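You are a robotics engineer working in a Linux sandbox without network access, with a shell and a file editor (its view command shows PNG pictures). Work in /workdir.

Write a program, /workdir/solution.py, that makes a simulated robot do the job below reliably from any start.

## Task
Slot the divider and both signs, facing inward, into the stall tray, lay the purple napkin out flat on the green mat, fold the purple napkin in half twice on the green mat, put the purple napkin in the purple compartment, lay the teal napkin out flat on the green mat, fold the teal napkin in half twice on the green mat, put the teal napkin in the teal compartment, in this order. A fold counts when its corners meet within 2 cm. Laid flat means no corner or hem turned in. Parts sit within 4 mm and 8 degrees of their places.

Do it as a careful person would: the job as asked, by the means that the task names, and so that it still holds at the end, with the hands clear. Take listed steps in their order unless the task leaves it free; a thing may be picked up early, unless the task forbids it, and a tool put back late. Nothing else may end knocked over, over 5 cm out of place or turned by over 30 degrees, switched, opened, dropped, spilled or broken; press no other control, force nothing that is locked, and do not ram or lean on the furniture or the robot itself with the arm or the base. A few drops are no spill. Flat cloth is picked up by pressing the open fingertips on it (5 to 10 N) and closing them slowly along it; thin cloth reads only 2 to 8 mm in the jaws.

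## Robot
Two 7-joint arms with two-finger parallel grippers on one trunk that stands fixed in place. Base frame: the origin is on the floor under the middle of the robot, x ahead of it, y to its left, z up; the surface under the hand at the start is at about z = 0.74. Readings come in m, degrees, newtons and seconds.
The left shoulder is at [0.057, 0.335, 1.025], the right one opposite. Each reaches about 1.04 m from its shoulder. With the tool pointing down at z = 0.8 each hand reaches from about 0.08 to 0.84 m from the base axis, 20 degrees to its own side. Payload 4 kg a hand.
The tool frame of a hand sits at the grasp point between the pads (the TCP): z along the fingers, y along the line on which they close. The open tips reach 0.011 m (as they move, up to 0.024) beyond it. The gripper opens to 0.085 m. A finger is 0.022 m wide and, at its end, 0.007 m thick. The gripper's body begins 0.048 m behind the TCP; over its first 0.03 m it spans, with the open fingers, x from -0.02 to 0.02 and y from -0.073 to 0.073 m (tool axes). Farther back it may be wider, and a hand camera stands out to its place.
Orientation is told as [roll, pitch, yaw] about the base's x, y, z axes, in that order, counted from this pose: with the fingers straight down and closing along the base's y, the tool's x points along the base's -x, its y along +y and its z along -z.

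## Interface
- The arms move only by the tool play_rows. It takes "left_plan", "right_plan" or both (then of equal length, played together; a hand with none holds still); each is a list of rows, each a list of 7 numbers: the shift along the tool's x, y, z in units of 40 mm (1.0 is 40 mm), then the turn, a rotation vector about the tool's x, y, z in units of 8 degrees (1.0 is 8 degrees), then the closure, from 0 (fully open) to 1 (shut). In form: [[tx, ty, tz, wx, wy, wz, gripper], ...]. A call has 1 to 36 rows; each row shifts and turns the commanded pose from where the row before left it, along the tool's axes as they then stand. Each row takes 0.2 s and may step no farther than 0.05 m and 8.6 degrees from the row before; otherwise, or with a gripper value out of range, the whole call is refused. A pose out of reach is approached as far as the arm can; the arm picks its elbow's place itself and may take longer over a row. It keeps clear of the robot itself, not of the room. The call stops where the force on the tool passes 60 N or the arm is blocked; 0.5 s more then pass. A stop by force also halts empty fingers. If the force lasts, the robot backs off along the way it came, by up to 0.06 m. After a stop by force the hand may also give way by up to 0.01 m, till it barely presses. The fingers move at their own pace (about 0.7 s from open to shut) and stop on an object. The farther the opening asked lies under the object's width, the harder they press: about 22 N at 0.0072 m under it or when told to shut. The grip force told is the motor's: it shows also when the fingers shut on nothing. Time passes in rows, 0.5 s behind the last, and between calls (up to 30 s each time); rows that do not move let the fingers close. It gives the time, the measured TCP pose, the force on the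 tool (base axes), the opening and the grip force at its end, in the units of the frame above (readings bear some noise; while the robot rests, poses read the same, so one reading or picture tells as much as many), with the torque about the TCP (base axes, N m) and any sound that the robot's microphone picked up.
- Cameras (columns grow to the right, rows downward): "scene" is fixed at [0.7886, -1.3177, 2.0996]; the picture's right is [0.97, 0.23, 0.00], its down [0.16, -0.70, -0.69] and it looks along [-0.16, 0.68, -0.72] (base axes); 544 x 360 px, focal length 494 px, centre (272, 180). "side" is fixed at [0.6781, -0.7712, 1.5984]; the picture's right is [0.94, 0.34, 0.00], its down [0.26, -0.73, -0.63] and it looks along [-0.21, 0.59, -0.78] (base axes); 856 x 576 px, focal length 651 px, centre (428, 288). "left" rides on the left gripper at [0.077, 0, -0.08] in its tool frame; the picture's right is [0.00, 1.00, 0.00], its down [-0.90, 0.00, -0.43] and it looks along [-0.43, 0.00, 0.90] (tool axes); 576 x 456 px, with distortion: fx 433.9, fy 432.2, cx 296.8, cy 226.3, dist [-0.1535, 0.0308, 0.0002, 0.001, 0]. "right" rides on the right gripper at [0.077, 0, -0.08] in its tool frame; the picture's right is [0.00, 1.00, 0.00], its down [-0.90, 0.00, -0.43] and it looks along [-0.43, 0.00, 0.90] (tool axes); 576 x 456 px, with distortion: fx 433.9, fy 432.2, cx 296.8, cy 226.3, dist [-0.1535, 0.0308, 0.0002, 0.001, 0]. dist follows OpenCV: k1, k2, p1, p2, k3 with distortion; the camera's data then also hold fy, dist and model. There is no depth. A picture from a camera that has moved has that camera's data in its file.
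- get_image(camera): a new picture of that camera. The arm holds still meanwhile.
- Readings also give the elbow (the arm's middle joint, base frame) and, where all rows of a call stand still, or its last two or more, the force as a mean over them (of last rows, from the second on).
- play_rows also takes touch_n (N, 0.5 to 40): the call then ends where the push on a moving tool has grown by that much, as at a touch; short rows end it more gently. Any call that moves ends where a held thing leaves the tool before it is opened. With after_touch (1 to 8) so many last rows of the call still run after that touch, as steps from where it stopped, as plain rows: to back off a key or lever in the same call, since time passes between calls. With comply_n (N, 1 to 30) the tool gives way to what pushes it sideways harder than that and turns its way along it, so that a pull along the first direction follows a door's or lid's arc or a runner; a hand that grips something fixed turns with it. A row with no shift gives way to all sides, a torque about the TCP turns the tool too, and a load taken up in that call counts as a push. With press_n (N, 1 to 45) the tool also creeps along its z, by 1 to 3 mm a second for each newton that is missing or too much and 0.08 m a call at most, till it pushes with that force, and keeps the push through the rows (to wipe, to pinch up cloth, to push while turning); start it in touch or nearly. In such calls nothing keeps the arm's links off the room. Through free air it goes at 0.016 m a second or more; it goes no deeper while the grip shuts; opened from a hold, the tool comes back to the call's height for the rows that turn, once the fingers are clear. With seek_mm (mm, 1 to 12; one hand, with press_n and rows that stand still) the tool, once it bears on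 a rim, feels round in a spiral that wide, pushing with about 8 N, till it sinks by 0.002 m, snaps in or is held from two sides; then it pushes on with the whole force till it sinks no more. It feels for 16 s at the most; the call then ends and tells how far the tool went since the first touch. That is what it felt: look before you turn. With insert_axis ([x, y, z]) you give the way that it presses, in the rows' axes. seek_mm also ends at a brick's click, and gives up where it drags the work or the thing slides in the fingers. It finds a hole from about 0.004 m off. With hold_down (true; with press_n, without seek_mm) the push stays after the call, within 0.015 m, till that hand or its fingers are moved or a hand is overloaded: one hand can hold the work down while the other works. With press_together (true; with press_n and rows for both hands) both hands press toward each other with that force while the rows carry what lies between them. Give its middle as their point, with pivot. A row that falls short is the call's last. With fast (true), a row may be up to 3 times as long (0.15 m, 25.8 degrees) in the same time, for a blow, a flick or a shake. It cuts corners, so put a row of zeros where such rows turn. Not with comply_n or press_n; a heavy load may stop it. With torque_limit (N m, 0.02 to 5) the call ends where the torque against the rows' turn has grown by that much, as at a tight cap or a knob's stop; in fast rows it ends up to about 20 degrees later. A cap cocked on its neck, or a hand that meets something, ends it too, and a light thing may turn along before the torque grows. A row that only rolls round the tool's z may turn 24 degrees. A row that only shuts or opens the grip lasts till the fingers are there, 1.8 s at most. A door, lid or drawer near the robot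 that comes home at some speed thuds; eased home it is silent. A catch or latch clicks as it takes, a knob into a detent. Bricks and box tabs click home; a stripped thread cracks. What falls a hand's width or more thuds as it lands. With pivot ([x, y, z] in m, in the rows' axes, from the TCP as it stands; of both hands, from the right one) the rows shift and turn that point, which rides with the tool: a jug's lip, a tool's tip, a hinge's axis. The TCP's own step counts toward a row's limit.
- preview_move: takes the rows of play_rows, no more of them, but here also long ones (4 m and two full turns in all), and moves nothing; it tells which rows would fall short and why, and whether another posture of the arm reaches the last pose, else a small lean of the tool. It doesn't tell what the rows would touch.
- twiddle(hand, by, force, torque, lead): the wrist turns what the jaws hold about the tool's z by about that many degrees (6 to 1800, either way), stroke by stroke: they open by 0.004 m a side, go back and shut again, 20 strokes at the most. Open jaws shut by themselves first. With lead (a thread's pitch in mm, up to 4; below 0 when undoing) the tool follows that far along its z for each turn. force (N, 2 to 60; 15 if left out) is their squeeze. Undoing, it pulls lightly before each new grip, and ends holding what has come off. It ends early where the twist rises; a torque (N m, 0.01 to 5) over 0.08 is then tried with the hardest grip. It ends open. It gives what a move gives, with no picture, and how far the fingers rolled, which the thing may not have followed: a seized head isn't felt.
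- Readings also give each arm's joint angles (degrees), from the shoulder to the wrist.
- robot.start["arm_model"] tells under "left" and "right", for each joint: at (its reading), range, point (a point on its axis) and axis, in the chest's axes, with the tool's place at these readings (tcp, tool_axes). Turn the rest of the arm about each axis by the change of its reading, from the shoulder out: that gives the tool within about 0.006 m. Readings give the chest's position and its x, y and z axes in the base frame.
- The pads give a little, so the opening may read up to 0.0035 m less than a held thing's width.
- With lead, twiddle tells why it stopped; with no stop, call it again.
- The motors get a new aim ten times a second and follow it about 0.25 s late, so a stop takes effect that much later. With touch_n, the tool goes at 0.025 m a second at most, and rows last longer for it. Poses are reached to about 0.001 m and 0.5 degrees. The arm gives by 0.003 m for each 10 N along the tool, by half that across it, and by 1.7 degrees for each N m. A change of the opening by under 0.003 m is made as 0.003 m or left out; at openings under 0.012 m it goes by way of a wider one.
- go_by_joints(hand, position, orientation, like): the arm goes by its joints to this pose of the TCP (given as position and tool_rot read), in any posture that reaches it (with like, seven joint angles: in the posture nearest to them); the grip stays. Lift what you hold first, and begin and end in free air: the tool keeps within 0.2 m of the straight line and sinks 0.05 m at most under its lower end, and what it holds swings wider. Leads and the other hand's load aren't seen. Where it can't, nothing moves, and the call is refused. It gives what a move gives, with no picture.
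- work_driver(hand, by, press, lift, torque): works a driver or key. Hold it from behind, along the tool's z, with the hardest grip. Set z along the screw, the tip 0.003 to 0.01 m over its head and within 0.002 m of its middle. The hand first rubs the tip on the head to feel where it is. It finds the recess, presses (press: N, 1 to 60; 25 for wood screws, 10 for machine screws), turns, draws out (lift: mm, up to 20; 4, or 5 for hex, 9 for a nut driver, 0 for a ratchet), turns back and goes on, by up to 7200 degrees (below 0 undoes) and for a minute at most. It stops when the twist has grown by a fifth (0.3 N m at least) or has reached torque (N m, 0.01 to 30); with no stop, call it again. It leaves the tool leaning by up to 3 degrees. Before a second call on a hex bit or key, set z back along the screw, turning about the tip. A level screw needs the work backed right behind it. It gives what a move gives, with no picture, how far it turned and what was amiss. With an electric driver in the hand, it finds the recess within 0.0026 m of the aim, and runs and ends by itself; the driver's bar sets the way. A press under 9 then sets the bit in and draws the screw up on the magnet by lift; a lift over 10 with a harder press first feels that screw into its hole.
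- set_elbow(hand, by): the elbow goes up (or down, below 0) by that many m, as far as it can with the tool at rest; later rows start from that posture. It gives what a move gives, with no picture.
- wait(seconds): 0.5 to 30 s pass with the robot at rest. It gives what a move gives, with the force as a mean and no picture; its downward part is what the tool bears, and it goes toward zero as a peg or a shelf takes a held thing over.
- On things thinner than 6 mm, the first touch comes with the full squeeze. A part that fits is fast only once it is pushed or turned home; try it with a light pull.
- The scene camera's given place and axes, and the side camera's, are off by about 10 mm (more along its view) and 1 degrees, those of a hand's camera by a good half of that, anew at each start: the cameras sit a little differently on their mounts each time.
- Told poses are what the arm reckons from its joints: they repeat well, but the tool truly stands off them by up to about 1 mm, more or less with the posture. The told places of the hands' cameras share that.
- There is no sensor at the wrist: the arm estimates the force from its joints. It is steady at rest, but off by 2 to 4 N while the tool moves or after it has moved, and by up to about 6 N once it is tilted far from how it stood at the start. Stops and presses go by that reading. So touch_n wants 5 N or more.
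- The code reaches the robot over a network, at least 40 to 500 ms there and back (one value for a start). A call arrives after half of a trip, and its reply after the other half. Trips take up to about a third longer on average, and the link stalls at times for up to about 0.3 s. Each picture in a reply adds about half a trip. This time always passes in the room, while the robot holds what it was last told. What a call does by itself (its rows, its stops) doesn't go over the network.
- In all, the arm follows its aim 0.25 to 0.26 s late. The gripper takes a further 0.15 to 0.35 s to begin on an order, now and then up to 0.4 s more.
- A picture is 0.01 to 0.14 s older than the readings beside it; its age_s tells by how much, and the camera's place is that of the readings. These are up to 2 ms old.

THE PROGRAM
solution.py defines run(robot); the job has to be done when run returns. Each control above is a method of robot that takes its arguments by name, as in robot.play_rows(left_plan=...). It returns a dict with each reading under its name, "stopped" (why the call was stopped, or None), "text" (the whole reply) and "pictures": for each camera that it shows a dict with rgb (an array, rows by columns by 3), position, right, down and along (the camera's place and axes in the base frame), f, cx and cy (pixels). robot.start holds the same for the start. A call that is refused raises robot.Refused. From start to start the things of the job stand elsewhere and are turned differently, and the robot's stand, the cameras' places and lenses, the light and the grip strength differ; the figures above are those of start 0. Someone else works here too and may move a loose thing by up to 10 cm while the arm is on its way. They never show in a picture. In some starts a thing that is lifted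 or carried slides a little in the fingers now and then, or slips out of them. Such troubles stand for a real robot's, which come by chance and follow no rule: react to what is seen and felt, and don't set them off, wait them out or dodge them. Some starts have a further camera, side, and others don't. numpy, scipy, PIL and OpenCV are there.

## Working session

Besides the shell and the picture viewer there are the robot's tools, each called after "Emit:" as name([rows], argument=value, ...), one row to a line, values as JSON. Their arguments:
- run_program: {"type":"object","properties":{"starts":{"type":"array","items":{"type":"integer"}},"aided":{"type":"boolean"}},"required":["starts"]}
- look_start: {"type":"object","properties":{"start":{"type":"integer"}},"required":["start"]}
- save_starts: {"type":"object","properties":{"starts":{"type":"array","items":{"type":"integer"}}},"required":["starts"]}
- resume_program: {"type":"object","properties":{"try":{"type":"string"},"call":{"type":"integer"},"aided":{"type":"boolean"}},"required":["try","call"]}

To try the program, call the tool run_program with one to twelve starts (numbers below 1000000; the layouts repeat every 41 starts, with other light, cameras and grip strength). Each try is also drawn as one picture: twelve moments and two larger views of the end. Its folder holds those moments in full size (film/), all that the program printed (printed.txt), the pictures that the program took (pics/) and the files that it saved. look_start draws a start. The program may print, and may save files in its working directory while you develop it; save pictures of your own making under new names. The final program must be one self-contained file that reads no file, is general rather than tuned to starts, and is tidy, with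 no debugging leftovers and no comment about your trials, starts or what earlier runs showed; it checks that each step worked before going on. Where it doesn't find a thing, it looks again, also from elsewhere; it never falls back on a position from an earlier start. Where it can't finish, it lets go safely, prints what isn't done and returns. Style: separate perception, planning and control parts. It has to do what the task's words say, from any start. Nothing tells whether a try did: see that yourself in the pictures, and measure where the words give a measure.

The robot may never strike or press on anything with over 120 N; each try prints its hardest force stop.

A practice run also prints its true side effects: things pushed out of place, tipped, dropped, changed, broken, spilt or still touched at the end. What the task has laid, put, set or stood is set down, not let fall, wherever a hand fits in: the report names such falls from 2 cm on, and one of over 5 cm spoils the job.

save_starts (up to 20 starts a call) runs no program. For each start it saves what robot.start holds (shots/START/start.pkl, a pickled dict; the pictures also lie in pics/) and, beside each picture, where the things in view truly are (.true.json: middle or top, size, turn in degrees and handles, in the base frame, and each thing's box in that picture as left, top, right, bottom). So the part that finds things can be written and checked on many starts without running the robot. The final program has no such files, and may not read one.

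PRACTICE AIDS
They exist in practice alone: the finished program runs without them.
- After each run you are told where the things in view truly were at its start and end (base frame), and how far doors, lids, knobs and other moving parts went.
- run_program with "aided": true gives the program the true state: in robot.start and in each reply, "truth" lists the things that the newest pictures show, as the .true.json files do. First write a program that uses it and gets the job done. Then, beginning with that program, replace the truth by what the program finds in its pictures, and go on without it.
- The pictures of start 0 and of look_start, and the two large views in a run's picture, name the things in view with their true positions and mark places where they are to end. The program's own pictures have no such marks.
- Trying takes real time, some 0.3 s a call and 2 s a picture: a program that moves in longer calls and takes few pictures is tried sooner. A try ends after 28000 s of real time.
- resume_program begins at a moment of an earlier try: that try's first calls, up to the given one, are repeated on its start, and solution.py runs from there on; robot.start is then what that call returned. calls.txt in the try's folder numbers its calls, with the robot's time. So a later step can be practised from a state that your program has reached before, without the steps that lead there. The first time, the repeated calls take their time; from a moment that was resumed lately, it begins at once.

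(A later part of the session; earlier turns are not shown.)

```bash
cd /workdir; cat > summ.py <<'E'
import json,glob,pickle,os
import numpy as np
for s in range(43):
    if not os.path.exists(f'shots/{s}/start.pkl'): continue
    T={}
    for c in ['scene','side','left','right']:
        f=f'shots/{s}/pics/000_{c}.true.json'
        if not os.path.exists(f): continue
        for t in json.load(open(f))['things']:
            n=t['name']
            if n=='stall sign': n+=str(t['centre'])
            T[n]=t
    d=pickle.load(open(f'shots/{s}/start.pkl','rb'))
    print('==',s,list(d['pictures']),d['left_position'],d['right_position'],d['chest position'])
    for n,t in sorted(T.items()):
        if 'napkin' in n: print('   ',n,t['centre'],[c[:2] for c in t['own_corners']],t['top_z'],t['lies_open'])
        elif 'sign[' in n or 'compartment' in n: pass
        else: print('   ',n,t.get('centre',t.get('top')),t['size'],t['yaw'])
E
python3 summ.py
```

```text
== 0 ['scene', 'right', 'left', 'side'] [0.5335, 0.331, 0.9964] [0.3271, -0.554, 1.0645] [0.0001, -0.0, 1.0247]
    green mat [0.45, -0.035, 0.74] [0.44, 0.36] -90.0
    plywood divider [0.717, -0.116, 0.767] [0.183, 0.004, 0.044] -87.0
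    purple napkin [0.42, 0.29, 0.74] [[0.28, 0.43], [0.28, 0.15], [0.56, 0.15], [0.56, 0.43]] 0.74 1.0
    stall tray [0.485, -0.37, 0.757] [0.196, 0.406, 0.034] -90.0
    teal napkin [0.72, 0.29, 0.74] [[0.58, 0.43], [0.58, 0.15], [0.86, 0.15], [0.86, 0.43]] 0.74 1.0
== 1 ['scene', 'right', 'left', 'side'] [0.4833, 0.2488, 1.0653] [0.5142, -0.176, 1.0262] [-0.0001, -0.0001, 1.0249]
    green mat [0.4, -0.035, 0.74] [0.44, 0.36] -90.0
    plywood divider [0.662, -0.141, 0.767] [0.183, 0.004, 0.044] -115.0
    purple napkin [0.37, 0.29, 0.74] [[0.23, 0.43], [0.23, 0.15], [0.51, 0.15], [0.51, 0.43]] 0.74 1.0
    sign block [0.642, -0.132, 0.75] [0.2, 0.076, 0.02] -115.0
    stall tray [0.435, -0.37, 0.757] [0.196, 0.406, 0.034] -90.0
    teal napkin [0.67, 0.29, 0.74] [[0.53, 0.43], [0.53, 0.15], [0.81, 0.15], [0.81, 0.43]] 0.74 1.0
== 2 ['scene', 'right', 'left', 'side'] [0.5284, 0.3383, 0.9846] [0.4226, -0.1827, 1.0684] [-0.0001, 0.0, 1.0247]
    green mat [0.4, -0.035, 0.74] [0.44, 0.36] -90.0
    plywood divider [0.657, -0.111, 0.767] [0.183, 0.004, 0.044] -81.0
    purple napkin [0.37, 0.29, 0.74] [[0.23, 0.43], [0.23, 0.15], [0.51, 0.15], [0.51, 0.43]] 0.74 1.0
    sign block [0.635, -0.115, 0.75] [0.2, 0.076, 0.02] -81.0
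    stall tray [0.435, -0.37, 0.757] [0.196, 0.406, 0.034] -90.0
    teal napkin [0.67, 0.29, 0.74] [[0.53, 0.43], [0.53, 0.15], [0.81, 0.15], [0.81, 0.43]] 0.74 1.0
== 3 ['scene', 'right', 'left', 'side'] [0.487, 0.2409, 1.0376] [0.4958, -0.2218, 1.0095] [-0.0, 0.0, 1.0249]
    green mat [0.4, -0.035, 0.74] [0.44, 0.36] -90.0
    plywood divider [0.665, -0.106, 0.767] [0.183, 0.004, 0.044] -82.0
    purple napkin [0.37, 0.29, 0.74] [[0.23, 0.43], [0.23, 0.15], [0.51, 0.15], [0.51, 0.43]] 0.74 1.0
    sign block [0.643, -0.109, 0.75] [0.2, 0.076, 0.02] -82.0
    stall tray [0.435, -0.37, 0.757] [0.196, 0.406, 0.034] -90.0
    teal napkin [0.67, 0.29, 0.74] [[0.53, 0.43], [0.53, 0.15], [0.81, 0.15], [0.81, 0.43]] 0.74 1.0
== 4 ['scene', 'right', 'left', 'side'] [0.5157, 0.3558, 1.0051] [0.5332, -0.1078, 1.0154] [-0.0001, 0.0002, 1.0249]
    green mat [0.4, 0.065, 0.74] [0.44, 0.36] -90.0
    plywood divider [0.662, 0.003, 0.767] [0.183, 0.004, 0.044] -88.0
    purple napkin [0.37, 0.39, 0.74] [[0.23, 0.53], [0.23, 0.25], [0.51, 0.25], [0.51, 0.53]] 0.74 1.0
    sign block [0.64, 0.003, 0.75] [0.2, 0.076, 0.02] -88.0
    stall tray [0.435, -0.27, 0.757] [0.196, 0.406, 0.034] -90.0
    teal napkin [0.67, 0.39, 0.74] [[0.53, 0.53], [0.53, 0.25], [0.81, 0.25], [0.81, 0.53]] 0.74 1.0
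== 5 ['scene', 'right', 'left', 'side'] [0.4751, 0.2639, 1.0007] [0.5306, -0.1172, 1.0039] [-0.0, -0.0, 1.0247]
    green mat [0.45, 0.015, 0.74] [0.44, 0.36] -90.0
    plywood divider [0.711, -0.045, 0.767] [0.183, 0.004, 0.044] -85.0
    purple napkin [0.42, 0.34, 0.74] [[0.28, 0.48], [0.28, 0.2], [0.56, 0.2], [0.56, 0.48]] 0.74 1.0
    sign block [0.689, -0.047, 0.75] [0.2, 0.076, 0.02] -85.0
    stall tray [0.485, -0.32, 0.757] [0.196, 0.406, 0.034] -90.0
    teal napkin [0.72, 0.34, 0.74] [[0.58, 0.48], [0.58, 0.2], [0.86, 0.2], [0.86, 0.48]] 0.74 1.0
== 6 ['scene', 'right', 'left', 'side'] [0.4854, 0.2438, 1.0739] [0.5001, -0.2126, 1.0542] [-0.0002, -0.0001, 1.0249]
    green mat [0.4, -0.035, 0.74] [0.44, 0.36] -90.0
    plywood divider [0.662, -0.104, 0.767] [0.183, 0.004, 0.044] -91.0
    purple napkin [0.37, 0.29, 0.74] [[0.23, 0.43], [0.23, 0.15], [0.51, 0.15], [0.51, 0.43]] 0.74 1.0
    sign block [0.64, -0.103, 0.75] [0.2, 0.076, 0.02] -91.0
    stall tray [0.435, -0.37, 0.757] [0.196, 0.406, 0.034] -90.0
    teal napkin [0.67, 0.29, 0.74] [[0.53, 0.43], [0.53, 0.15], [0.81, 0.15], [0.81, 0.43]] 0.74 1.0
== 7 ['scene', 'right', 'left', 'side'] [0.4846, 0.2462, 0.9977] [0.4446, -0.1176, 1.0909] [-0.0, 0.0002, 1.0246]
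    green mat [0.4, -0.035, 0.74] [0.44, 0.36] -90.0
    plywood divider [0.657, -0.096, 0.767] [0.183, 0.004, 0.044] -82.0
    purple napkin [0.37, 0.29, 0.74] [[0.23, 0.43], [0.23, 0.15], [0.51, 0.15], [0.51, 0.43]] 0.74 1.0
    sign block [0.635, -0.099, 0.75] [0.2, 0.076, 0.02] -82.0
    stall tray [0.435, -0.37, 0.757] [0.196, 0.406, 0.034] -90.0
    teal napkin [0.67, 0.29, 0.74] [[0.53, 0.43], [0.53, 0.15], [0.81, 0.15], [0.81, 0.43]] 0.74 1.0
== 8 ['scene', 'right', 'left', 'side'] [0.5158, 0.2852, 1.0341] [0.4393, -0.1366, 1.0675] [-0.0001, -0.0001, 1.0247]
    green mat [0.45, 0.015, 0.74] [0.44, 0.36] -90.0
    plywood divider [0.715, -0.056, 0.767] [0.183, 0.004, 0.044] -96.0
    purple napkin [0.42, 0.34, 0.74] [[0.28, 0.48], [0.28, 0.2], [0.56, 0.2], [0.56, 0.48]] 0.74 1.0
    sign block [0.693, -0.054, 0.75] [0.2, 0.076, 0.02] -96.0
    stall tray [0.485, -0.32, 0.757] [0.196, 0.406, 0.034] -90.0
    teal napkin [0.72, 0.34, 0.74] [[0.58, 0.48], [0.58, 0.2], [0.86, 0.2], [0.86, 0.48]] 0.74 1.0
== 9 ['scene', 'right', 'left', 'side'] [0.4108, 0.2068, 1.0904] [0.4375, -0.1442, 1.0518] [0.0002, -0.0, 1.0247]
    green mat [0.45, 0.015, 0.74] [0.44, 0.36] -90.0
    plywood divider [0.713, -0.058, 0.767] [0.183, 0.004, 0.044] -89.0
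    purple napkin [0.42, 0.34, 0.74] [[0.28, 0.48], [0.28, 0.2], [0.56, 0.2], [0.56, 0.48]] 0.74 1.0
    sign block [0.691, -0.058, 0.75] [0.2, 0.076, 0.02] -89.0
    stall tray [0.485, -0.32, 0.757] [0.196, 0.406, 0.034] -90.0
    teal napkin [0.72, 0.34, 0.74] [[0.58, 0.48], [0.58, 0.2], [0.86, 0.2], [0.86, 0.48]] 0.74 1.0
== 10 ['scene', 'right', 'left', 'side'] [0.4908, 0.2333, 1.0186] [0.5016, -0.2096, 1.051] [0.0001, 0.0002, 1.0249]
    green mat [0.45, -0.085, 0.74] [0.44, 0.36] -90.0
    plywood divider [0.712, -0.179, 0.767] [0.183, 0.004, 0.044] -104.0
    purple napkin [0.42, 0.24, 0.74] [[0.28, 0.38], [0.28, 0.1], [0.56, 0.1], [0.56, 0.38]] 0.74 1.0
    sign block [0.69, -0.173, 0.75] [0.2, 0.076, 0.02] -104.0
    stall tray [0.485, -0.42, 0.757] [0.196, 0.406, 0.034] -90.0
    teal napkin [0.72, 0.24, 0.74] [[0.58, 0.38], [0.58, 0.1], [0.86, 0.1], [0.86, 0.38]] 0.74 1.0
== 11 ['scene', 'right', 'left', 'side'] [0.5058, 0.3281, 0.9946] [0.5118, -0.1812, 0.999] [0.0, 0.0, 1.0247]
    green mat [0.4, -0.035, 0.74] [0.44, 0.36] -90.0
    plywood divider [0.658, -0.113, 0.767] [0.183, 0.004, 0.044] -85.0
    purple napkin [0.385, 0.296, 0.74] [[0.247, 0.438], [0.243, 0.158], [0.523, 0.154], [0.527, 0.434]] 0.74 1.0
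    sign block [0.637, -0.115, 0.75] [0.2, 0.076, 0.02] -85.0
    stall tray [0.435, -0.37, 0.757] [0.196, 0.406, 0.034] -90.0
    teal napkin [0.67, 0.29, 0.74] [[0.53, 0.43], [0.53, 0.15], [0.81, 0.15], [0.81, 0.43]] 0.74 1.0
== 12 ['scene', 'right', 'left', 'side'] [0.4797, 0.255, 1.032] [0.4226, -0.1817, 1.0937] [-0.0003, -0.0001, 1.0247]
    green mat [0.4, -0.035, 0.74] [0.44, 0.36] -90.0
    plywood divider [0.657, -0.117, 0.767] [0.183, 0.004, 0.044] -96.0
    purple napkin [0.37, 0.29, 0.74] [[0.23, 0.43], [0.23, 0.15], [0.51, 0.15], [0.51, 0.43]] 0.74 1.0
    sign block [0.635, -0.115, 0.75] [0.2, 0.076, 0.02] -96.0
    stall tray [0.435, -0.37, 0.757] [0.196, 0.406, 0.034] -90.0
    teal napkin [0.67, 0.29, 0.74] [[0.53, 0.43], [0.53, 0.15], [0.81, 0.15], [0.81, 0.43]] 0.74 1.0
== 13 ['scene', 'right', 'left', 'side'] [0.4965, 0.3278, 1.0663] [0.4543, -0.0701, 1.0746] [0.0001, 0.0, 1.0248]
    green mat [0.4, 0.065, 0.74] [0.44, 0.36] -90.0
    plywood divider [0.667, -0.008, 0.767] [0.183, 0.004, 0.044] -96.0
    purple napkin [0.37, 0.39, 0.74] [[0.23, 0.53], [0.23, 0.25], [0.51, 0.25], [0.51, 0.53]] 0.74 1.0
    sign block [0.645, -0.006, 0.75] [0.2, 0.076, 0.02] -96.0
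    stall tray [0.435, -0.27, 0.757] [0.196, 0.406, 0.034] -90.0
    teal napkin [0.67, 0.39, 0.74] [[0.53, 0.53], [0.53, 0.25], [0.81, 0.25], [0.81, 0.53]] 0.74 1.0
== 14 ['scene', 'right', 'left', 'side'] [0.4611, 0.4523, 1.0508] [0.4524, -0.0819, 1.0608] [0.0, -0.0, 1.0249]
    green mat [0.4, 0.065, 0.74] [0.44, 0.36] -90.0
    plywood divider [0.663, 0.003, 0.767] [0.183, 0.004, 0.044] -86.0
    purple napkin [0.37, 0.39, 0.74] [[0.23, 0.53], [0.23, 0.25], [0.51, 0.25], [0.51, 0.53]] 0.74 1.0
    sign block [0.641, 0.001, 0.75] [0.2, 0.076, 0.02] -86.0
    stall tray [0.435, -0.27, 0.757] [0.196, 0.406, 0.034] -90.0
    teal napkin [0.67, 0.39, 0.74] [[0.53, 0.53], [0.53, 0.25], [0.81, 0.25], [0.81, 0.53]] 0.74 1.0
== 15 ['scene', 'right', 'left', 'side'] [0.5199, 0.304, 0.9912] [0.5243, -0.1416, 0.9957] [-0.0001, 0.0, 1.0248]
    green mat [0.4, 0.015, 0.74] [0.44, 0.36] -90.0
    plywood divider [0.663, -0.05, 0.767] [0.183, 0.004, 0.044] -104.0
    purple napkin [0.37, 0.34, 0.74] [[0.23, 0.48], [0.23, 0.2], [0.51, 0.2], [0.51, 0.48]] 0.74 1.0
    sign block [0.641, -0.045, 0.75] [0.2, 0.076, 0.02] -104.0
    stall tray [0.435, -0.32, 0.757] [0.196, 0.406, 0.034] -90.0
    teal napkin [0.67, 0.34, 0.74] [[0.53, 0.48], [0.53, 0.2], [0.81, 0.2], [0.81, 0.48]] 0.74 1.0
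== 16 ['scene', 'right', 'left', 'side'] [0.4824, 0.2508, 1.0566] [0.4416, -0.1283, 1.0807] [-0.0001, 0.0, 1.0247]
    green mat [0.45, -0.035, 0.74] [0.44, 0.36] -90.0
    plywood divider [0.712, -0.095, 0.767] [0.183, 0.004, 0.044] -90.0
    purple napkin [0.42, 0.29, 0.74] [[0.28, 0.43], [0.28, 0.15], [0.56, 0.15], [0.56, 0.43]] 0.74 1.0
    sign block [0.69, -0.095, 0.75] [0.2, 0.076, 0.02] -90.0
    stall tray [0.485, -0.37, 0.757] [0.196, 0.406, 0.034] -90.0
    teal napkin [0.72, 0.29, 0.74] [[0.58, 0.43], [0.58, 0.15], [0.86, 0.15], [0.86, 0.43]] 0.74 1.0
== 17 ['scene', 'right', 'left', 'side'] [0.4798, 0.2555, 0.9939] [0.4418, -0.1292, 1.0805] [-0.0001, -0.0, 1.0249]
    green mat [0.4, -0.035, 0.74] [0.44, 0.36] -90.0
    plywood divider [0.662, -0.124, 0.767] [0.183, 0.004, 0.044] -103.0
    purple napkin [0.37, 0.29, 0.74] [[0.23, 0.43], [0.23, 0.15], [0.51, 0.15], [0.51, 0.43]] 0.74 1.0
    sign block [0.641, -0.119, 0.75] [0.2, 0.076, 0.02] -103.0
    stall tray [0.435, -0.37, 0.757] [0.196, 0.406, 0.034] -90.0
    teal napkin [0.67, 0.29, 0.74] [[0.53, 0.43], [0.53, 0.15], [0.81, 0.15], [0.81, 0.43]] 0.74 1.0
== 18 ['scene', 'right', 'left', 'side'] [0.4867, 0.5735, 1.0375] [0.519, -0.4533, 1.0043] [0.0, 0.0001, 1.0248]
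    green mat [0.45, 0.215, 0.74] [0.44, 0.36] -90.0
    plywood divider [0.712, 0.155, 0.767] [0.183, 0.004, 0.044] -90.0
    purple napkin [0.42, 0.54, 0.74] [[0.28, 0.68], [0.28, 0.4], [0.56, 0.4], [0.56, 0.68]] 0.74 1.0
    stall tray [0.485, -0.12, 0.757] [0.196, 0.406, 0.034] -90.0
    teal napkin [0.72, 0.54, 0.74] [[0.58, 0.68], [0.58, 0.4], [0.86, 0.4], [0.86, 0.68]] 0.74 1.0
== 19 ['scene', 'right', 'left', 'side'] [0.4683, 0.2761, 1.0531] [0.4372, -0.1421, 1.0578] [-0.0, -0.0001, 1.0249]
    green mat [0.45, 0.015, 0.74] [0.44, 0.36] -90.0
    plywood divider [0.713, -0.063, 0.767] [0.183, 0.004, 0.044] -90.0
    purple napkin [0.42, 0.34, 0.74] [[0.28, 0.48], [0.28, 0.2], [0.56, 0.2], [0.56, 0.48]] 0.74 1.0
    sign block [0.691, -0.063, 0.75] [0.2, 0.076, 0.02] -90.0
    stall tray [0.485, -0.32, 0.757] [0.196, 0.406, 0.034] -90.0
    teal napkin [0.72, 0.34, 0.74] [[0.58, 0.48], [0.58, 0.2], [0.86, 0.2], [0.86, 0.48]] 0.74 1.0
== 20 ['scene', 'right', 'left', 'side'] [0.5131, 0.3606, 1.026] [0.452, -0.5965, 1.0352] [-0.0, -0.0001, 1.0247]
    green mat [0.45, 0.015, 0.74] [0.44, 0.36] -90.0
    plywood divider [0.708, -0.056, 0.767] [0.183, 0.004, 0.044] -84.0
    purple napkin [0.42, 0.34, 0.74] [[0.28, 0.48], [0.28, 0.2], [0.56, 0.2], [0.56, 0.48]] 0.74 1.0
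    stall tray [0.485, -0.32, 0.757] [0.196, 0.406, 0.034] -90.0
    teal napkin [0.72, 0.34, 0.74] [[0.58, 0.48], [0.58, 0.2], [0.86, 0.2], [0.86, 0.48]] 0.74 1.0
== 21 ['scene', 'right', 'left', 'side'] [0.4766, 0.2608, 1.0366] [0.5339, -0.104, 1.0007] [-0.0001, -0.0001, 1.0249]
    green mat [0.45, 0.015, 0.74] [0.44, 0.36] -90.0
    plywood divider [0.712, -0.062, 0.767] [0.183, 0.004, 0.044] -90.0
    purple napkin [0.42, 0.34, 0.74] [[0.28, 0.48], [0.28, 0.2], [0.56, 0.2], [0.56, 0.48]] 0.74 1.0
    sign block [0.69, -0.062, 0.75] [0.2, 0.076, 0.02] -90.0
    stall tray [0.485, -0.32, 0.757] [0.196, 0.406, 0.034] -90.0
    teal napkin [0.72, 0.34, 0.74] [[0.58, 0.48], [0.58, 0.2], [0.86, 0.2], [0.86, 0.48]] 0.74 1.0
== 22 ['scene', 'right', 'left', 'side'] [0.4892, 0.2363, 1.0577] [0.3076, -0.5754, 1.0767] [0.0001, 0.0001, 1.0248]
    green mat [0.45, -0.085, 0.74] [0.44, 0.36] -90.0
    plywood divider [0.715, -0.147, 0.767] [0.183, 0.004, 0.044] -87.0
    purple napkin [0.433, 0.24, 0.74] [[0.294, 0.381], [0.292, 0.101], [0.572, 0.099], [0.574, 0.379]] 0.74 1.0
    stall tray [0.485, -0.42, 0.757] [0.196, 0.406, 0.034] -90.0
    teal napkin [0.72, 0.24, 0.74] [[0.58, 0.38], [0.58, 0.1], [0.86, 0.1], [0.86, 0.38]] 0.74 1.0
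== 23 ['scene', 'right', 'left', 'side'] [0.4501, 0.3049, 1.0645] [0.5258, -0.1361, 1.0225] [0.0001, 0.0, 1.0248]
    green mat [0.4, 0.015, 0.74] [0.44, 0.36] -90.0
    plywood divider [0.662, -0.045, 0.767] [0.183, 0.004, 0.044] -90.0
    purple napkin [0.382, 0.347, 0.74] [[0.245, 0.49], [0.239, 0.21], [0.519, 0.204], [0.525, 0.484]] 0.74 1.0
    sign block [0.64, -0.045, 0.75] [0.2, 0.076, 0.02] -90.0
    stall tray [0.435, -0.32, 0.757] [0.196, 0.406, 0.034] -90.0
    teal napkin [0.67, 0.34, 0.74] [[0.53, 0.48], [0.53, 0.2], [0.81, 0.2], [0.81, 0.48]] 0.74 1.0
== 24 ['scene', 'right', 'left', 'side'] [0.5729, 0.3661, 0.9868] [0.5132, -0.1789, 1.0239] [-0.0001, -0.0, 1.0249]
    green mat [0.4, -0.035, 0.74] [0.44, 0.36] -90.0
    plywood divider [0.664, -0.108, 0.767] [0.183, 0.004, 0.044] -95.0
    purple napkin [0.37, 0.29, 0.74] [[0.23, 0.43], [0.23, 0.15], [0.51, 0.15], [0.51, 0.43]] 0.74 1.0
    sign block [0.642, -0.107, 0.75] [0.2, 0.076, 0.02] -95.0
    stall tray [0.435, -0.37, 0.757] [0.196, 0.406, 0.034] -90.0
    teal napkin [0.67, 0.29, 0.74] [[0.53, 0.43], [0.53, 0.15], [0.81, 0.15], [0.81, 0.43]] 0.74 1.0
== 25 ['scene', 'right', 'left', 'side'] [0.55, 0.2972, 0.9842] [0.503, -0.204, 1.0069] [-0.0, 0.0002, 1.0247]
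    green mat [0.4, -0.035, 0.74] [0.44, 0.36] -90.0
    plywood divider [0.659, -0.101, 0.767] [0.183, 0.004, 0.044] -97.0
    purple napkin [0.36, 0.292, 0.74] [[0.219, 0.432], [0.22, 0.152], [0.5, 0.153], [0.499, 0.433]] 0.74 1.0
    sign block [0.638, -0.098, 0.75] [0.2, 0.076, 0.02] -97.0
    stall tray [0.435, -0.37, 0.757] [0.196, 0.406, 0.034] -90.0
    teal napkin [0.67, 0.29, 0.74] [[0.53, 0.43], [0.53, 0.15], [0.81, 0.15], [0.81, 0.43]] 0.74 1.0
== 26 ['scene', 'right', 'left', 'side'] [0.4666, 0.2798, 1.086] [0.4542, -0.5945, 1.0779] [0.0, 0.0001, 1.0248]
    green mat [0.45, 0.015, 0.74] [0.44, 0.36] -90.0
    plywood divider [0.71, -0.046, 0.767] [0.183, 0.004, 0.044] -89.0
    purple napkin [0.42, 0.34, 0.74] [[0.28, 0.48], [0.28, 0.2], [0.56, 0.2], [0.56, 0.48]] 0.74 1.0
    stall tray [0.485, -0.32, 0.757] [0.196, 0.406, 0.034] -90.0
    teal napkin [0.72, 0.34, 0.74] [[0.58, 0.48], [0.58, 0.2], [0.86, 0.2], [0.86, 0.48]] 0.74 1.0
== 27 ['scene', 'right', 'left', 'side'] [0.4611, 0.436, 1.0864] [0.4822, -0.5474, 1.042] [-0.0, -0.0001, 1.0247]
    green mat [0.4, 0.065, 0.74] [0.44, 0.36] -90.0
    plywood divider [0.659, 0.002, 0.767] [0.183, 0.004, 0.044] -93.0
    purple napkin [0.37, 0.39, 0.74] [[0.23, 0.53], [0.23, 0.25], [0.51, 0.25], [0.51, 0.53]] 0.74 1.0
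    stall tray [0.435, -0.27, 0.757] [0.196, 0.406, 0.034] -90.0
    teal napkin [0.67, 0.39, 0.74] [[0.53, 0.53], [0.53, 0.25], [0.81, 0.25], [0.81, 0.53]] 0.74 1.0
== 28 ['scene', 'right', 'left', 'side'] [0.4778, 0.3647, 1.0546] [0.5133, -0.1774, 0.9916] [0.0, 0.0001, 1.0247]
    green mat [0.45, 0.015, 0.74] [0.44, 0.36] -90.0
    plywood divider [0.718, -0.052, 0.767] [0.183, 0.004, 0.044] -95.0
    purple napkin [0.397, 0.333, 0.74] [[0.253, 0.469], [0.261, 0.189], [0.541, 0.197], [0.533, 0.477]] 0.74 1.0
    sign block [0.696, -0.05, 0.75] [0.2, 0.076, 0.02] -95.0
    stall tray [0.485, -0.32, 0.757] [0.196, 0.406, 0.034] -90.0
    teal napkin [0.72, 0.34, 0.74] [[0.58, 0.48], [0.58, 0.2], [0.86, 0.2], [0.86, 0.48]] 0.74 1.0
== 29 ['scene', 'right', 'left', 'side'] [0.4457, 0.312, 1.054] [0.4508, -0.0901, 1.0638] [0.0, -0.0, 1.0248]
    green mat [0.4, 0.065, 0.74] [0.44, 0.36] -90.0
    plywood divider [0.662, 0.005, 0.767] [0.183, 0.004, 0.044] -90.0
    purple napkin [0.37, 0.39, 0.74] [[0.23, 0.53], [0.23, 0.25], [0.51, 0.25], [0.51, 0.53]] 0.74 1.0
    sign block [0.64, 0.005, 0.75] [0.2, 0.076, 0.02] -90.0
    stall tray [0.435, -0.27, 0.757] [0.196, 0.406, 0.034] -90.0
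    teal napkin [0.67, 0.39, 0.74] [[0.53, 0.53], [0.53, 0.25], [0.81, 0.25], [0.81, 0.53]] 0.74 1.0
== 30 ['scene', 'right', 'left', 'side'] [0.4629, 0.2839, 1.0819] [0.4308, -0.1608, 1.0826] [0.0, -0.0, 1.0247]
    green mat [0.4, -0.035, 0.74] [0.44, 0.36] -90.0
    plywood divider [0.662, -0.095, 0.767] [0.183, 0.004, 0.044] -90.0
    purple napkin [0.37, 0.29, 0.74] [[0.23, 0.43], [0.23, 0.15], [0.51, 0.15], [0.51, 0.43]] 0.74 1.0
    sign block [0.64, -0.095, 0.75] [0.2, 0.076, 0.02] -90.0
    stall tray [0.435, -0.37, 0.757] [0.196, 0.406, 0.034] -90.0
    teal napkin [0.67, 0.29, 0.74] [[0.53, 0.43], [0.53, 0.15], [0.81, 0.15], [0.81, 0.43]] 0.74 1.0
== 31 ['scene', 'right', 'left', 'side'] [0.4859, 0.3966, 0.984] [0.4824, -0.5487, 1.053] [-0.0002, 0.0001, 1.0248]
    green mat [0.4, 0.065, 0.74] [0.44, 0.36] -90.0
    plywood divider [0.662, 0.005, 0.767] [0.183, 0.004, 0.044] -90.0
    purple napkin [0.37, 0.39, 0.74] [[0.23, 0.53], [0.23, 0.25], [0.51, 0.25], [0.51, 0.53]] 0.74 1.0
    stall tray [0.435, -0.27, 0.757] [0.196, 0.406, 0.034] -90.0
    teal napkin [0.67, 0.39, 0.74] [[0.53, 0.53], [0.53, 0.25], [0.81, 0.25], [0.81, 0.53]] 0.74 1.0
== 32 ['scene', 'right', 'left', 'side'] [0.539, 0.3349, 0.9918] [0.4395, -0.1354, 1.0866] [-0.0001, -0.0, 1.0248]
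    green mat [0.4, -0.035, 0.74] [0.44, 0.36] -90.0
    plywood divider [0.662, -0.095, 0.767] [0.183, 0.004, 0.044] -90.0
    purple napkin [0.37, 0.29, 0.74] [[0.23, 0.43], [0.23, 0.15], [0.51, 0.15], [0.51, 0.43]] 0.74 1.0
    sign block [0.64, -0.095, 0.75] [0.2, 0.076, 0.02] -90.0
    stall tray [0.435, -0.37, 0.757] [0.196, 0.406, 0.034] -90.0
    teal napkin [0.67, 0.29, 0.74] [[0.53, 0.43], [0.53, 0.15], [0.81, 0.15], [0.81, 0.43]] 0.74 1.0
== 33 ['scene', 'right', 'left', 'side'] [0.476, 0.2615, 1.016] [0.5117, -0.1825, 1.024] [-0.0002, 0.0001, 1.025]
    green mat [0.4, -0.035, 0.74] [0.44, 0.36] -90.0
    plywood divider [0.662, -0.095, 0.767] [0.183, 0.004, 0.044] -90.0
    purple napkin [0.37, 0.29, 0.74] [[0.23, 0.43], [0.23, 0.15], [0.51, 0.15], [0.51, 0.43]] 0.74 1.0
    sign block [0.64, -0.095, 0.75] [0.2, 0.076, 0.02] -90.0
    stall tray [0.435, -0.37, 0.757] [0.196, 0.406, 0.034] -90.0
    teal napkin [0.67, 0.29, 0.74] [[0.53, 0.43], [0.53, 0.15], [0.81, 0.15], [0.81, 0.43]] 0.74 1.0
== 34 ['scene', 'right', 'left', 'side'] [0.5005, 0.2089, 0.984] [0.4293, -0.1648, 1.0723] [0.0, 0.0, 1.0247]
    green mat [0.4, -0.035, 0.74] [0.44, 0.36] -90.0
    plywood divider [0.662, -0.095, 0.767] [0.183, 0.004, 0.044] -90.0
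    purple napkin [0.37, 0.29, 0.74] [[0.23, 0.43], [0.23, 0.15], [0.51, 0.15], [0.51, 0.43]] 0.74 1.0
    sign block [0.64, -0.095, 0.75] [0.2, 0.076, 0.02] -90.0
    stall tray [0.435, -0.37, 0.757] [0.196, 0.406, 0.034] -90.0
    teal napkin [0.67, 0.29, 0.74] [[0.53, 0.43], [0.53, 0.15], [0.81, 0.15], [0.81, 0.43]] 0.74 1.0
== 35 ['scene', 'right', 'left', 'side'] [0.4974, 0.313, 1.0673] [0.4388, -0.1378, 1.0474] [0.0, -0.0001, 1.0248]
    green mat [0.4, -0.035, 0.74] [0.44, 0.36] -90.0
    plywood divider [0.662, -0.095, 0.767] [0.183, 0.004, 0.044] -90.0
    purple napkin [0.37, 0.29, 0.74] [[0.23, 0.43], [0.23, 0.15], [0.51, 0.15], [0.51, 0.43]] 0.74 1.0
    sign block [0.64, -0.095, 0.75] [0.2, 0.076, 0.02] -90.0
    stall tray [0.435, -0.37, 0.757] [0.196, 0.406, 0.034] -90.0
    teal napkin [0.67, 0.29, 0.74] [[0.53, 0.43], [0.53, 0.15], [0.81, 0.15], [0.81, 0.43]] 0.74 1.0
== 36 ['scene', 'right', 'left', 'side'] [0.5027, 0.2059, 1.0439] [0.434, -0.1524, 1.0783] [-0.0001, -0.0001, 1.0249]
    green mat [0.4, -0.035, 0.74] [0.44, 0.36] -90.0
    plywood divider [0.662, -0.095, 0.767] [0.183, 0.004, 0.044] -90.0
    purple napkin [0.37, 0.29, 0.74] [[0.23, 0.43], [0.23, 0.15], [0.51, 0.15], [0.51, 0.43]] 0.74 1.0
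    sign block [0.64, -0.095, 0.75] [0.2, 0.076, 0.02] -90.0
    stall tray [0.435, -0.37, 0.757] [0.196, 0.406, 0.034] -90.0
    teal napkin [0.67, 0.29, 0.74] [[0.53, 0.43], [0.53, 0.15], [0.81, 0.15], [0.81, 0.43]] 0.74 1.0
== 37 ['scene', 'right', 'left', 'side'] [0.4688, 0.2744, 1.0606] [0.4213, -0.1845, 1.076] [-0.0001, 0.0001, 1.0248]
    green mat [0.4, -0.035, 0.74] [0.44, 0.36] -90.0
    plywood divider [0.662, -0.095, 0.767] [0.183, 0.004, 0.044] -90.0
    purple napkin [0.37, 0.29, 0.74] [[0.23, 0.43], [0.23, 0.15], [0.51, 0.15], [0.51, 0.43]] 0.74 1.0
    sign block [0.64, -0.095, 0.75] [0.2, 0.076, 0.02] -90.0
    stall tray [0.435, -0.37, 0.757] [0.196, 0.406, 0.034] -90.0
    teal napkin [0.67, 0.29, 0.74] [[0.53, 0.43], [0.53, 0.15], [0.81, 0.15], [0.81, 0.43]] 0.74 1.0
== 38 ['scene', 'right', 'left', 'side'] [0.4885, 0.2376, 1.006] [0.5089, -0.193, 1.0289] [-0.0001, -0.0001, 1.0249]
    green mat [0.4, -0.035, 0.74] [0.44, 0.36] -90.0
    plywood divider [0.662, -0.095, 0.767] [0.183, 0.004, 0.044] -90.0
    purple napkin [0.37, 0.29, 0.74] [[0.23, 0.43], [0.23, 0.15], [0.51, 0.15], [0.51, 0.43]] 0.74 1.0
    sign block [0.64, -0.095, 0.75] [0.2, 0.076, 0.02] -90.0
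    stall tray [0.435, -0.37, 0.757] [0.196, 0.406, 0.034] -90.0
    teal napkin [0.67, 0.29, 0.74] [[0.53, 0.43], [0.53, 0.15], [0.81, 0.15], [0.81, 0.43]] 0.74 1.0
== 39 ['scene', 'right', 'left', 'side'] [0.5168, 0.3334, 0.9976] [0.4414, -0.1292, 1.0502] [-0.0, -0.0001, 1.025]
    green mat [0.4, -0.035, 0.74] [0.44, 0.36] -90.0
    plywood divider [0.662, -0.095, 0.767] [0.183, 0.004, 0.044] -90.0
    purple napkin [0.37, 0.29, 0.74] [[0.23, 0.43], [0.23, 0.15], [0.51, 0.15], [0.51, 0.43]] 0.74 1.0
    sign block [0.64, -0.095, 0.75] [0.2, 0.076, 0.02] -90.0
    stall tray [0.435, -0.37, 0.757] [0.196, 0.406, 0.034] -90.0
    teal napkin [0.67, 0.29, 0.74] [[0.53, 0.43], [0.53, 0.15], [0.81, 0.15], [0.81, 0.43]] 0.74 1.0
== 40 ['scene', 'right', 'left', 'side'] [0.482, 0.2498, 1.0647] [0.4408, -0.1314, 1.086] [0.0001, -0.0001, 1.0249]
    green mat [0.4, -0.035, 0.74] [0.44, 0.36] -90.0
    plywood divider [0.662, -0.095, 0.767] [0.183, 0.004, 0.044] -90.0
    purple napkin [0.37, 0.29, 0.74] [[0.23, 0.43], [0.23, 0.15], [0.51, 0.15], [0.51, 0.43]] 0.74 1.0
    sign block [0.64, -0.095, 0.75] [0.2, 0.076, 0.02] -90.0
    stall tray [0.435, -0.37, 0.757] [0.196, 0.406, 0.034] -90.0
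    teal napkin [0.67, 0.29, 0.74] [[0.53, 0.43], [0.53, 0.15], [0.81, 0.15], [0.81, 0.43]] 0.74 1.0
== 41 ['scene', 'right', 'left', 'side'] [0.4762, 0.2598, 1.0531] [0.3284, -0.553, 1.0758] [0.0001, -0.0001, 1.0249]
    green mat [0.45, -0.035, 0.74] [0.44, 0.36] -90.0
    plywood divider [0.717, -0.116, 0.767] [0.183, 0.004, 0.044] -87.0
    purple napkin [0.42, 0.29, 0.74] [[0.28, 0.43], [0.28, 0.15], [0.56, 0.15], [0.56, 0.43]] 0.74 1.0
    stall tray [0.485, -0.37, 0.757] [0.196, 0.406, 0.034] -90.0
    teal napkin [0.72, 0.29, 0.74] [[0.58, 0.43], [0.58, 0.15], [0.86, 0.15], [0.86, 0.43]] 0.74 1.0
== 42 ['scene', 'right', 'left', 'side'] [0.4179, 0.1921, 1.0847] [0.5117, -0.1835, 1.0221] [0.0001, 0.0, 1.0246]
    green mat [0.4, -0.035, 0.74] [0.44, 0.36] -90.0
    plywood divider [0.662, -0.141, 0.767] [0.183, 0.004, 0.044] -115.0
    purple napkin [0.37, 0.29, 0.74] [[0.23, 0.43], [0.23, 0.15], [0.51, 0.15], [0.51, 0.43]] 0.74 1.0
    sign block [0.642, -0.132, 0.75] [0.2, 0.076, 0.02] -115.0
    stall tray [0.435, -0.37, 0.757] [0.196, 0.406, 0.034] -90.0
    teal napkin [0.67, 0.29, 0.74] [[0.53, 0.43], [0.53, 0.15], [0.81, 0.15], [0.81, 0.43]] 0.74 1.0
```

```bash
cd /workdir; mkdir -p v; cat > mont.py <<'E'
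import sys,cv2,numpy as np
def mont(files,out,cols=3,scale=1.0,labels=None):
    ims=[cv2.imread(f) if isinstance(f,str) else f for f in files]
    h=max(i.shape[0] for i in ims); w=max(i.shape[1] for i in ims)
    h=int(h*scale); w=int(w*scale)
    rows=(len(ims)+cols-1)//cols
    M=np.zeros((rows*h,cols*w,3),np.uint8)
    for k,i in enumerate(ims):
        s=min(h/i.shape[0],w/i.shape[1])
        j=cv2.resize(i,(int(i.shape[1]*s),int(i.shape[0]*s)),interpolation=cv2.INTER_AREA if s<1 else cv2.INTER_CUBIC)
        lab=labels[k] if labels else (files[k][-28:] if isinstance(files[k],str) else str(k))
        cv2.putText(j,lab,(3,14),0,0.45,(0,0,0),3);cv2.putText(j,lab,(3,14),0,0.45,(0,255,255),1)
        r,c=divmod(k,cols); M[r*h:r*h+j.shape[0],c*w:c*w+j.shape[1]]=j
    cv2.imwrite(out,M)
if __name__=='__main__':
    mont(sys.argv[4:],sys.argv[1],int(sys.argv[2]),float(sys.argv[3]))
E
python3 mont.py v/a.jpg 4 0.85 $(for i in 0 1 2 3 4 5 8 10 13 18 22 25 28 31 35 40; do echo shots/$i/pics/000_scene.png; done)
python3 mont.py v/b.jpg 3 0.75 $(for i in 1 2 4 10 18 22 28 31 35; do echo shots/$i/pics/000_side.png; done)
```

```text
(no output)
```

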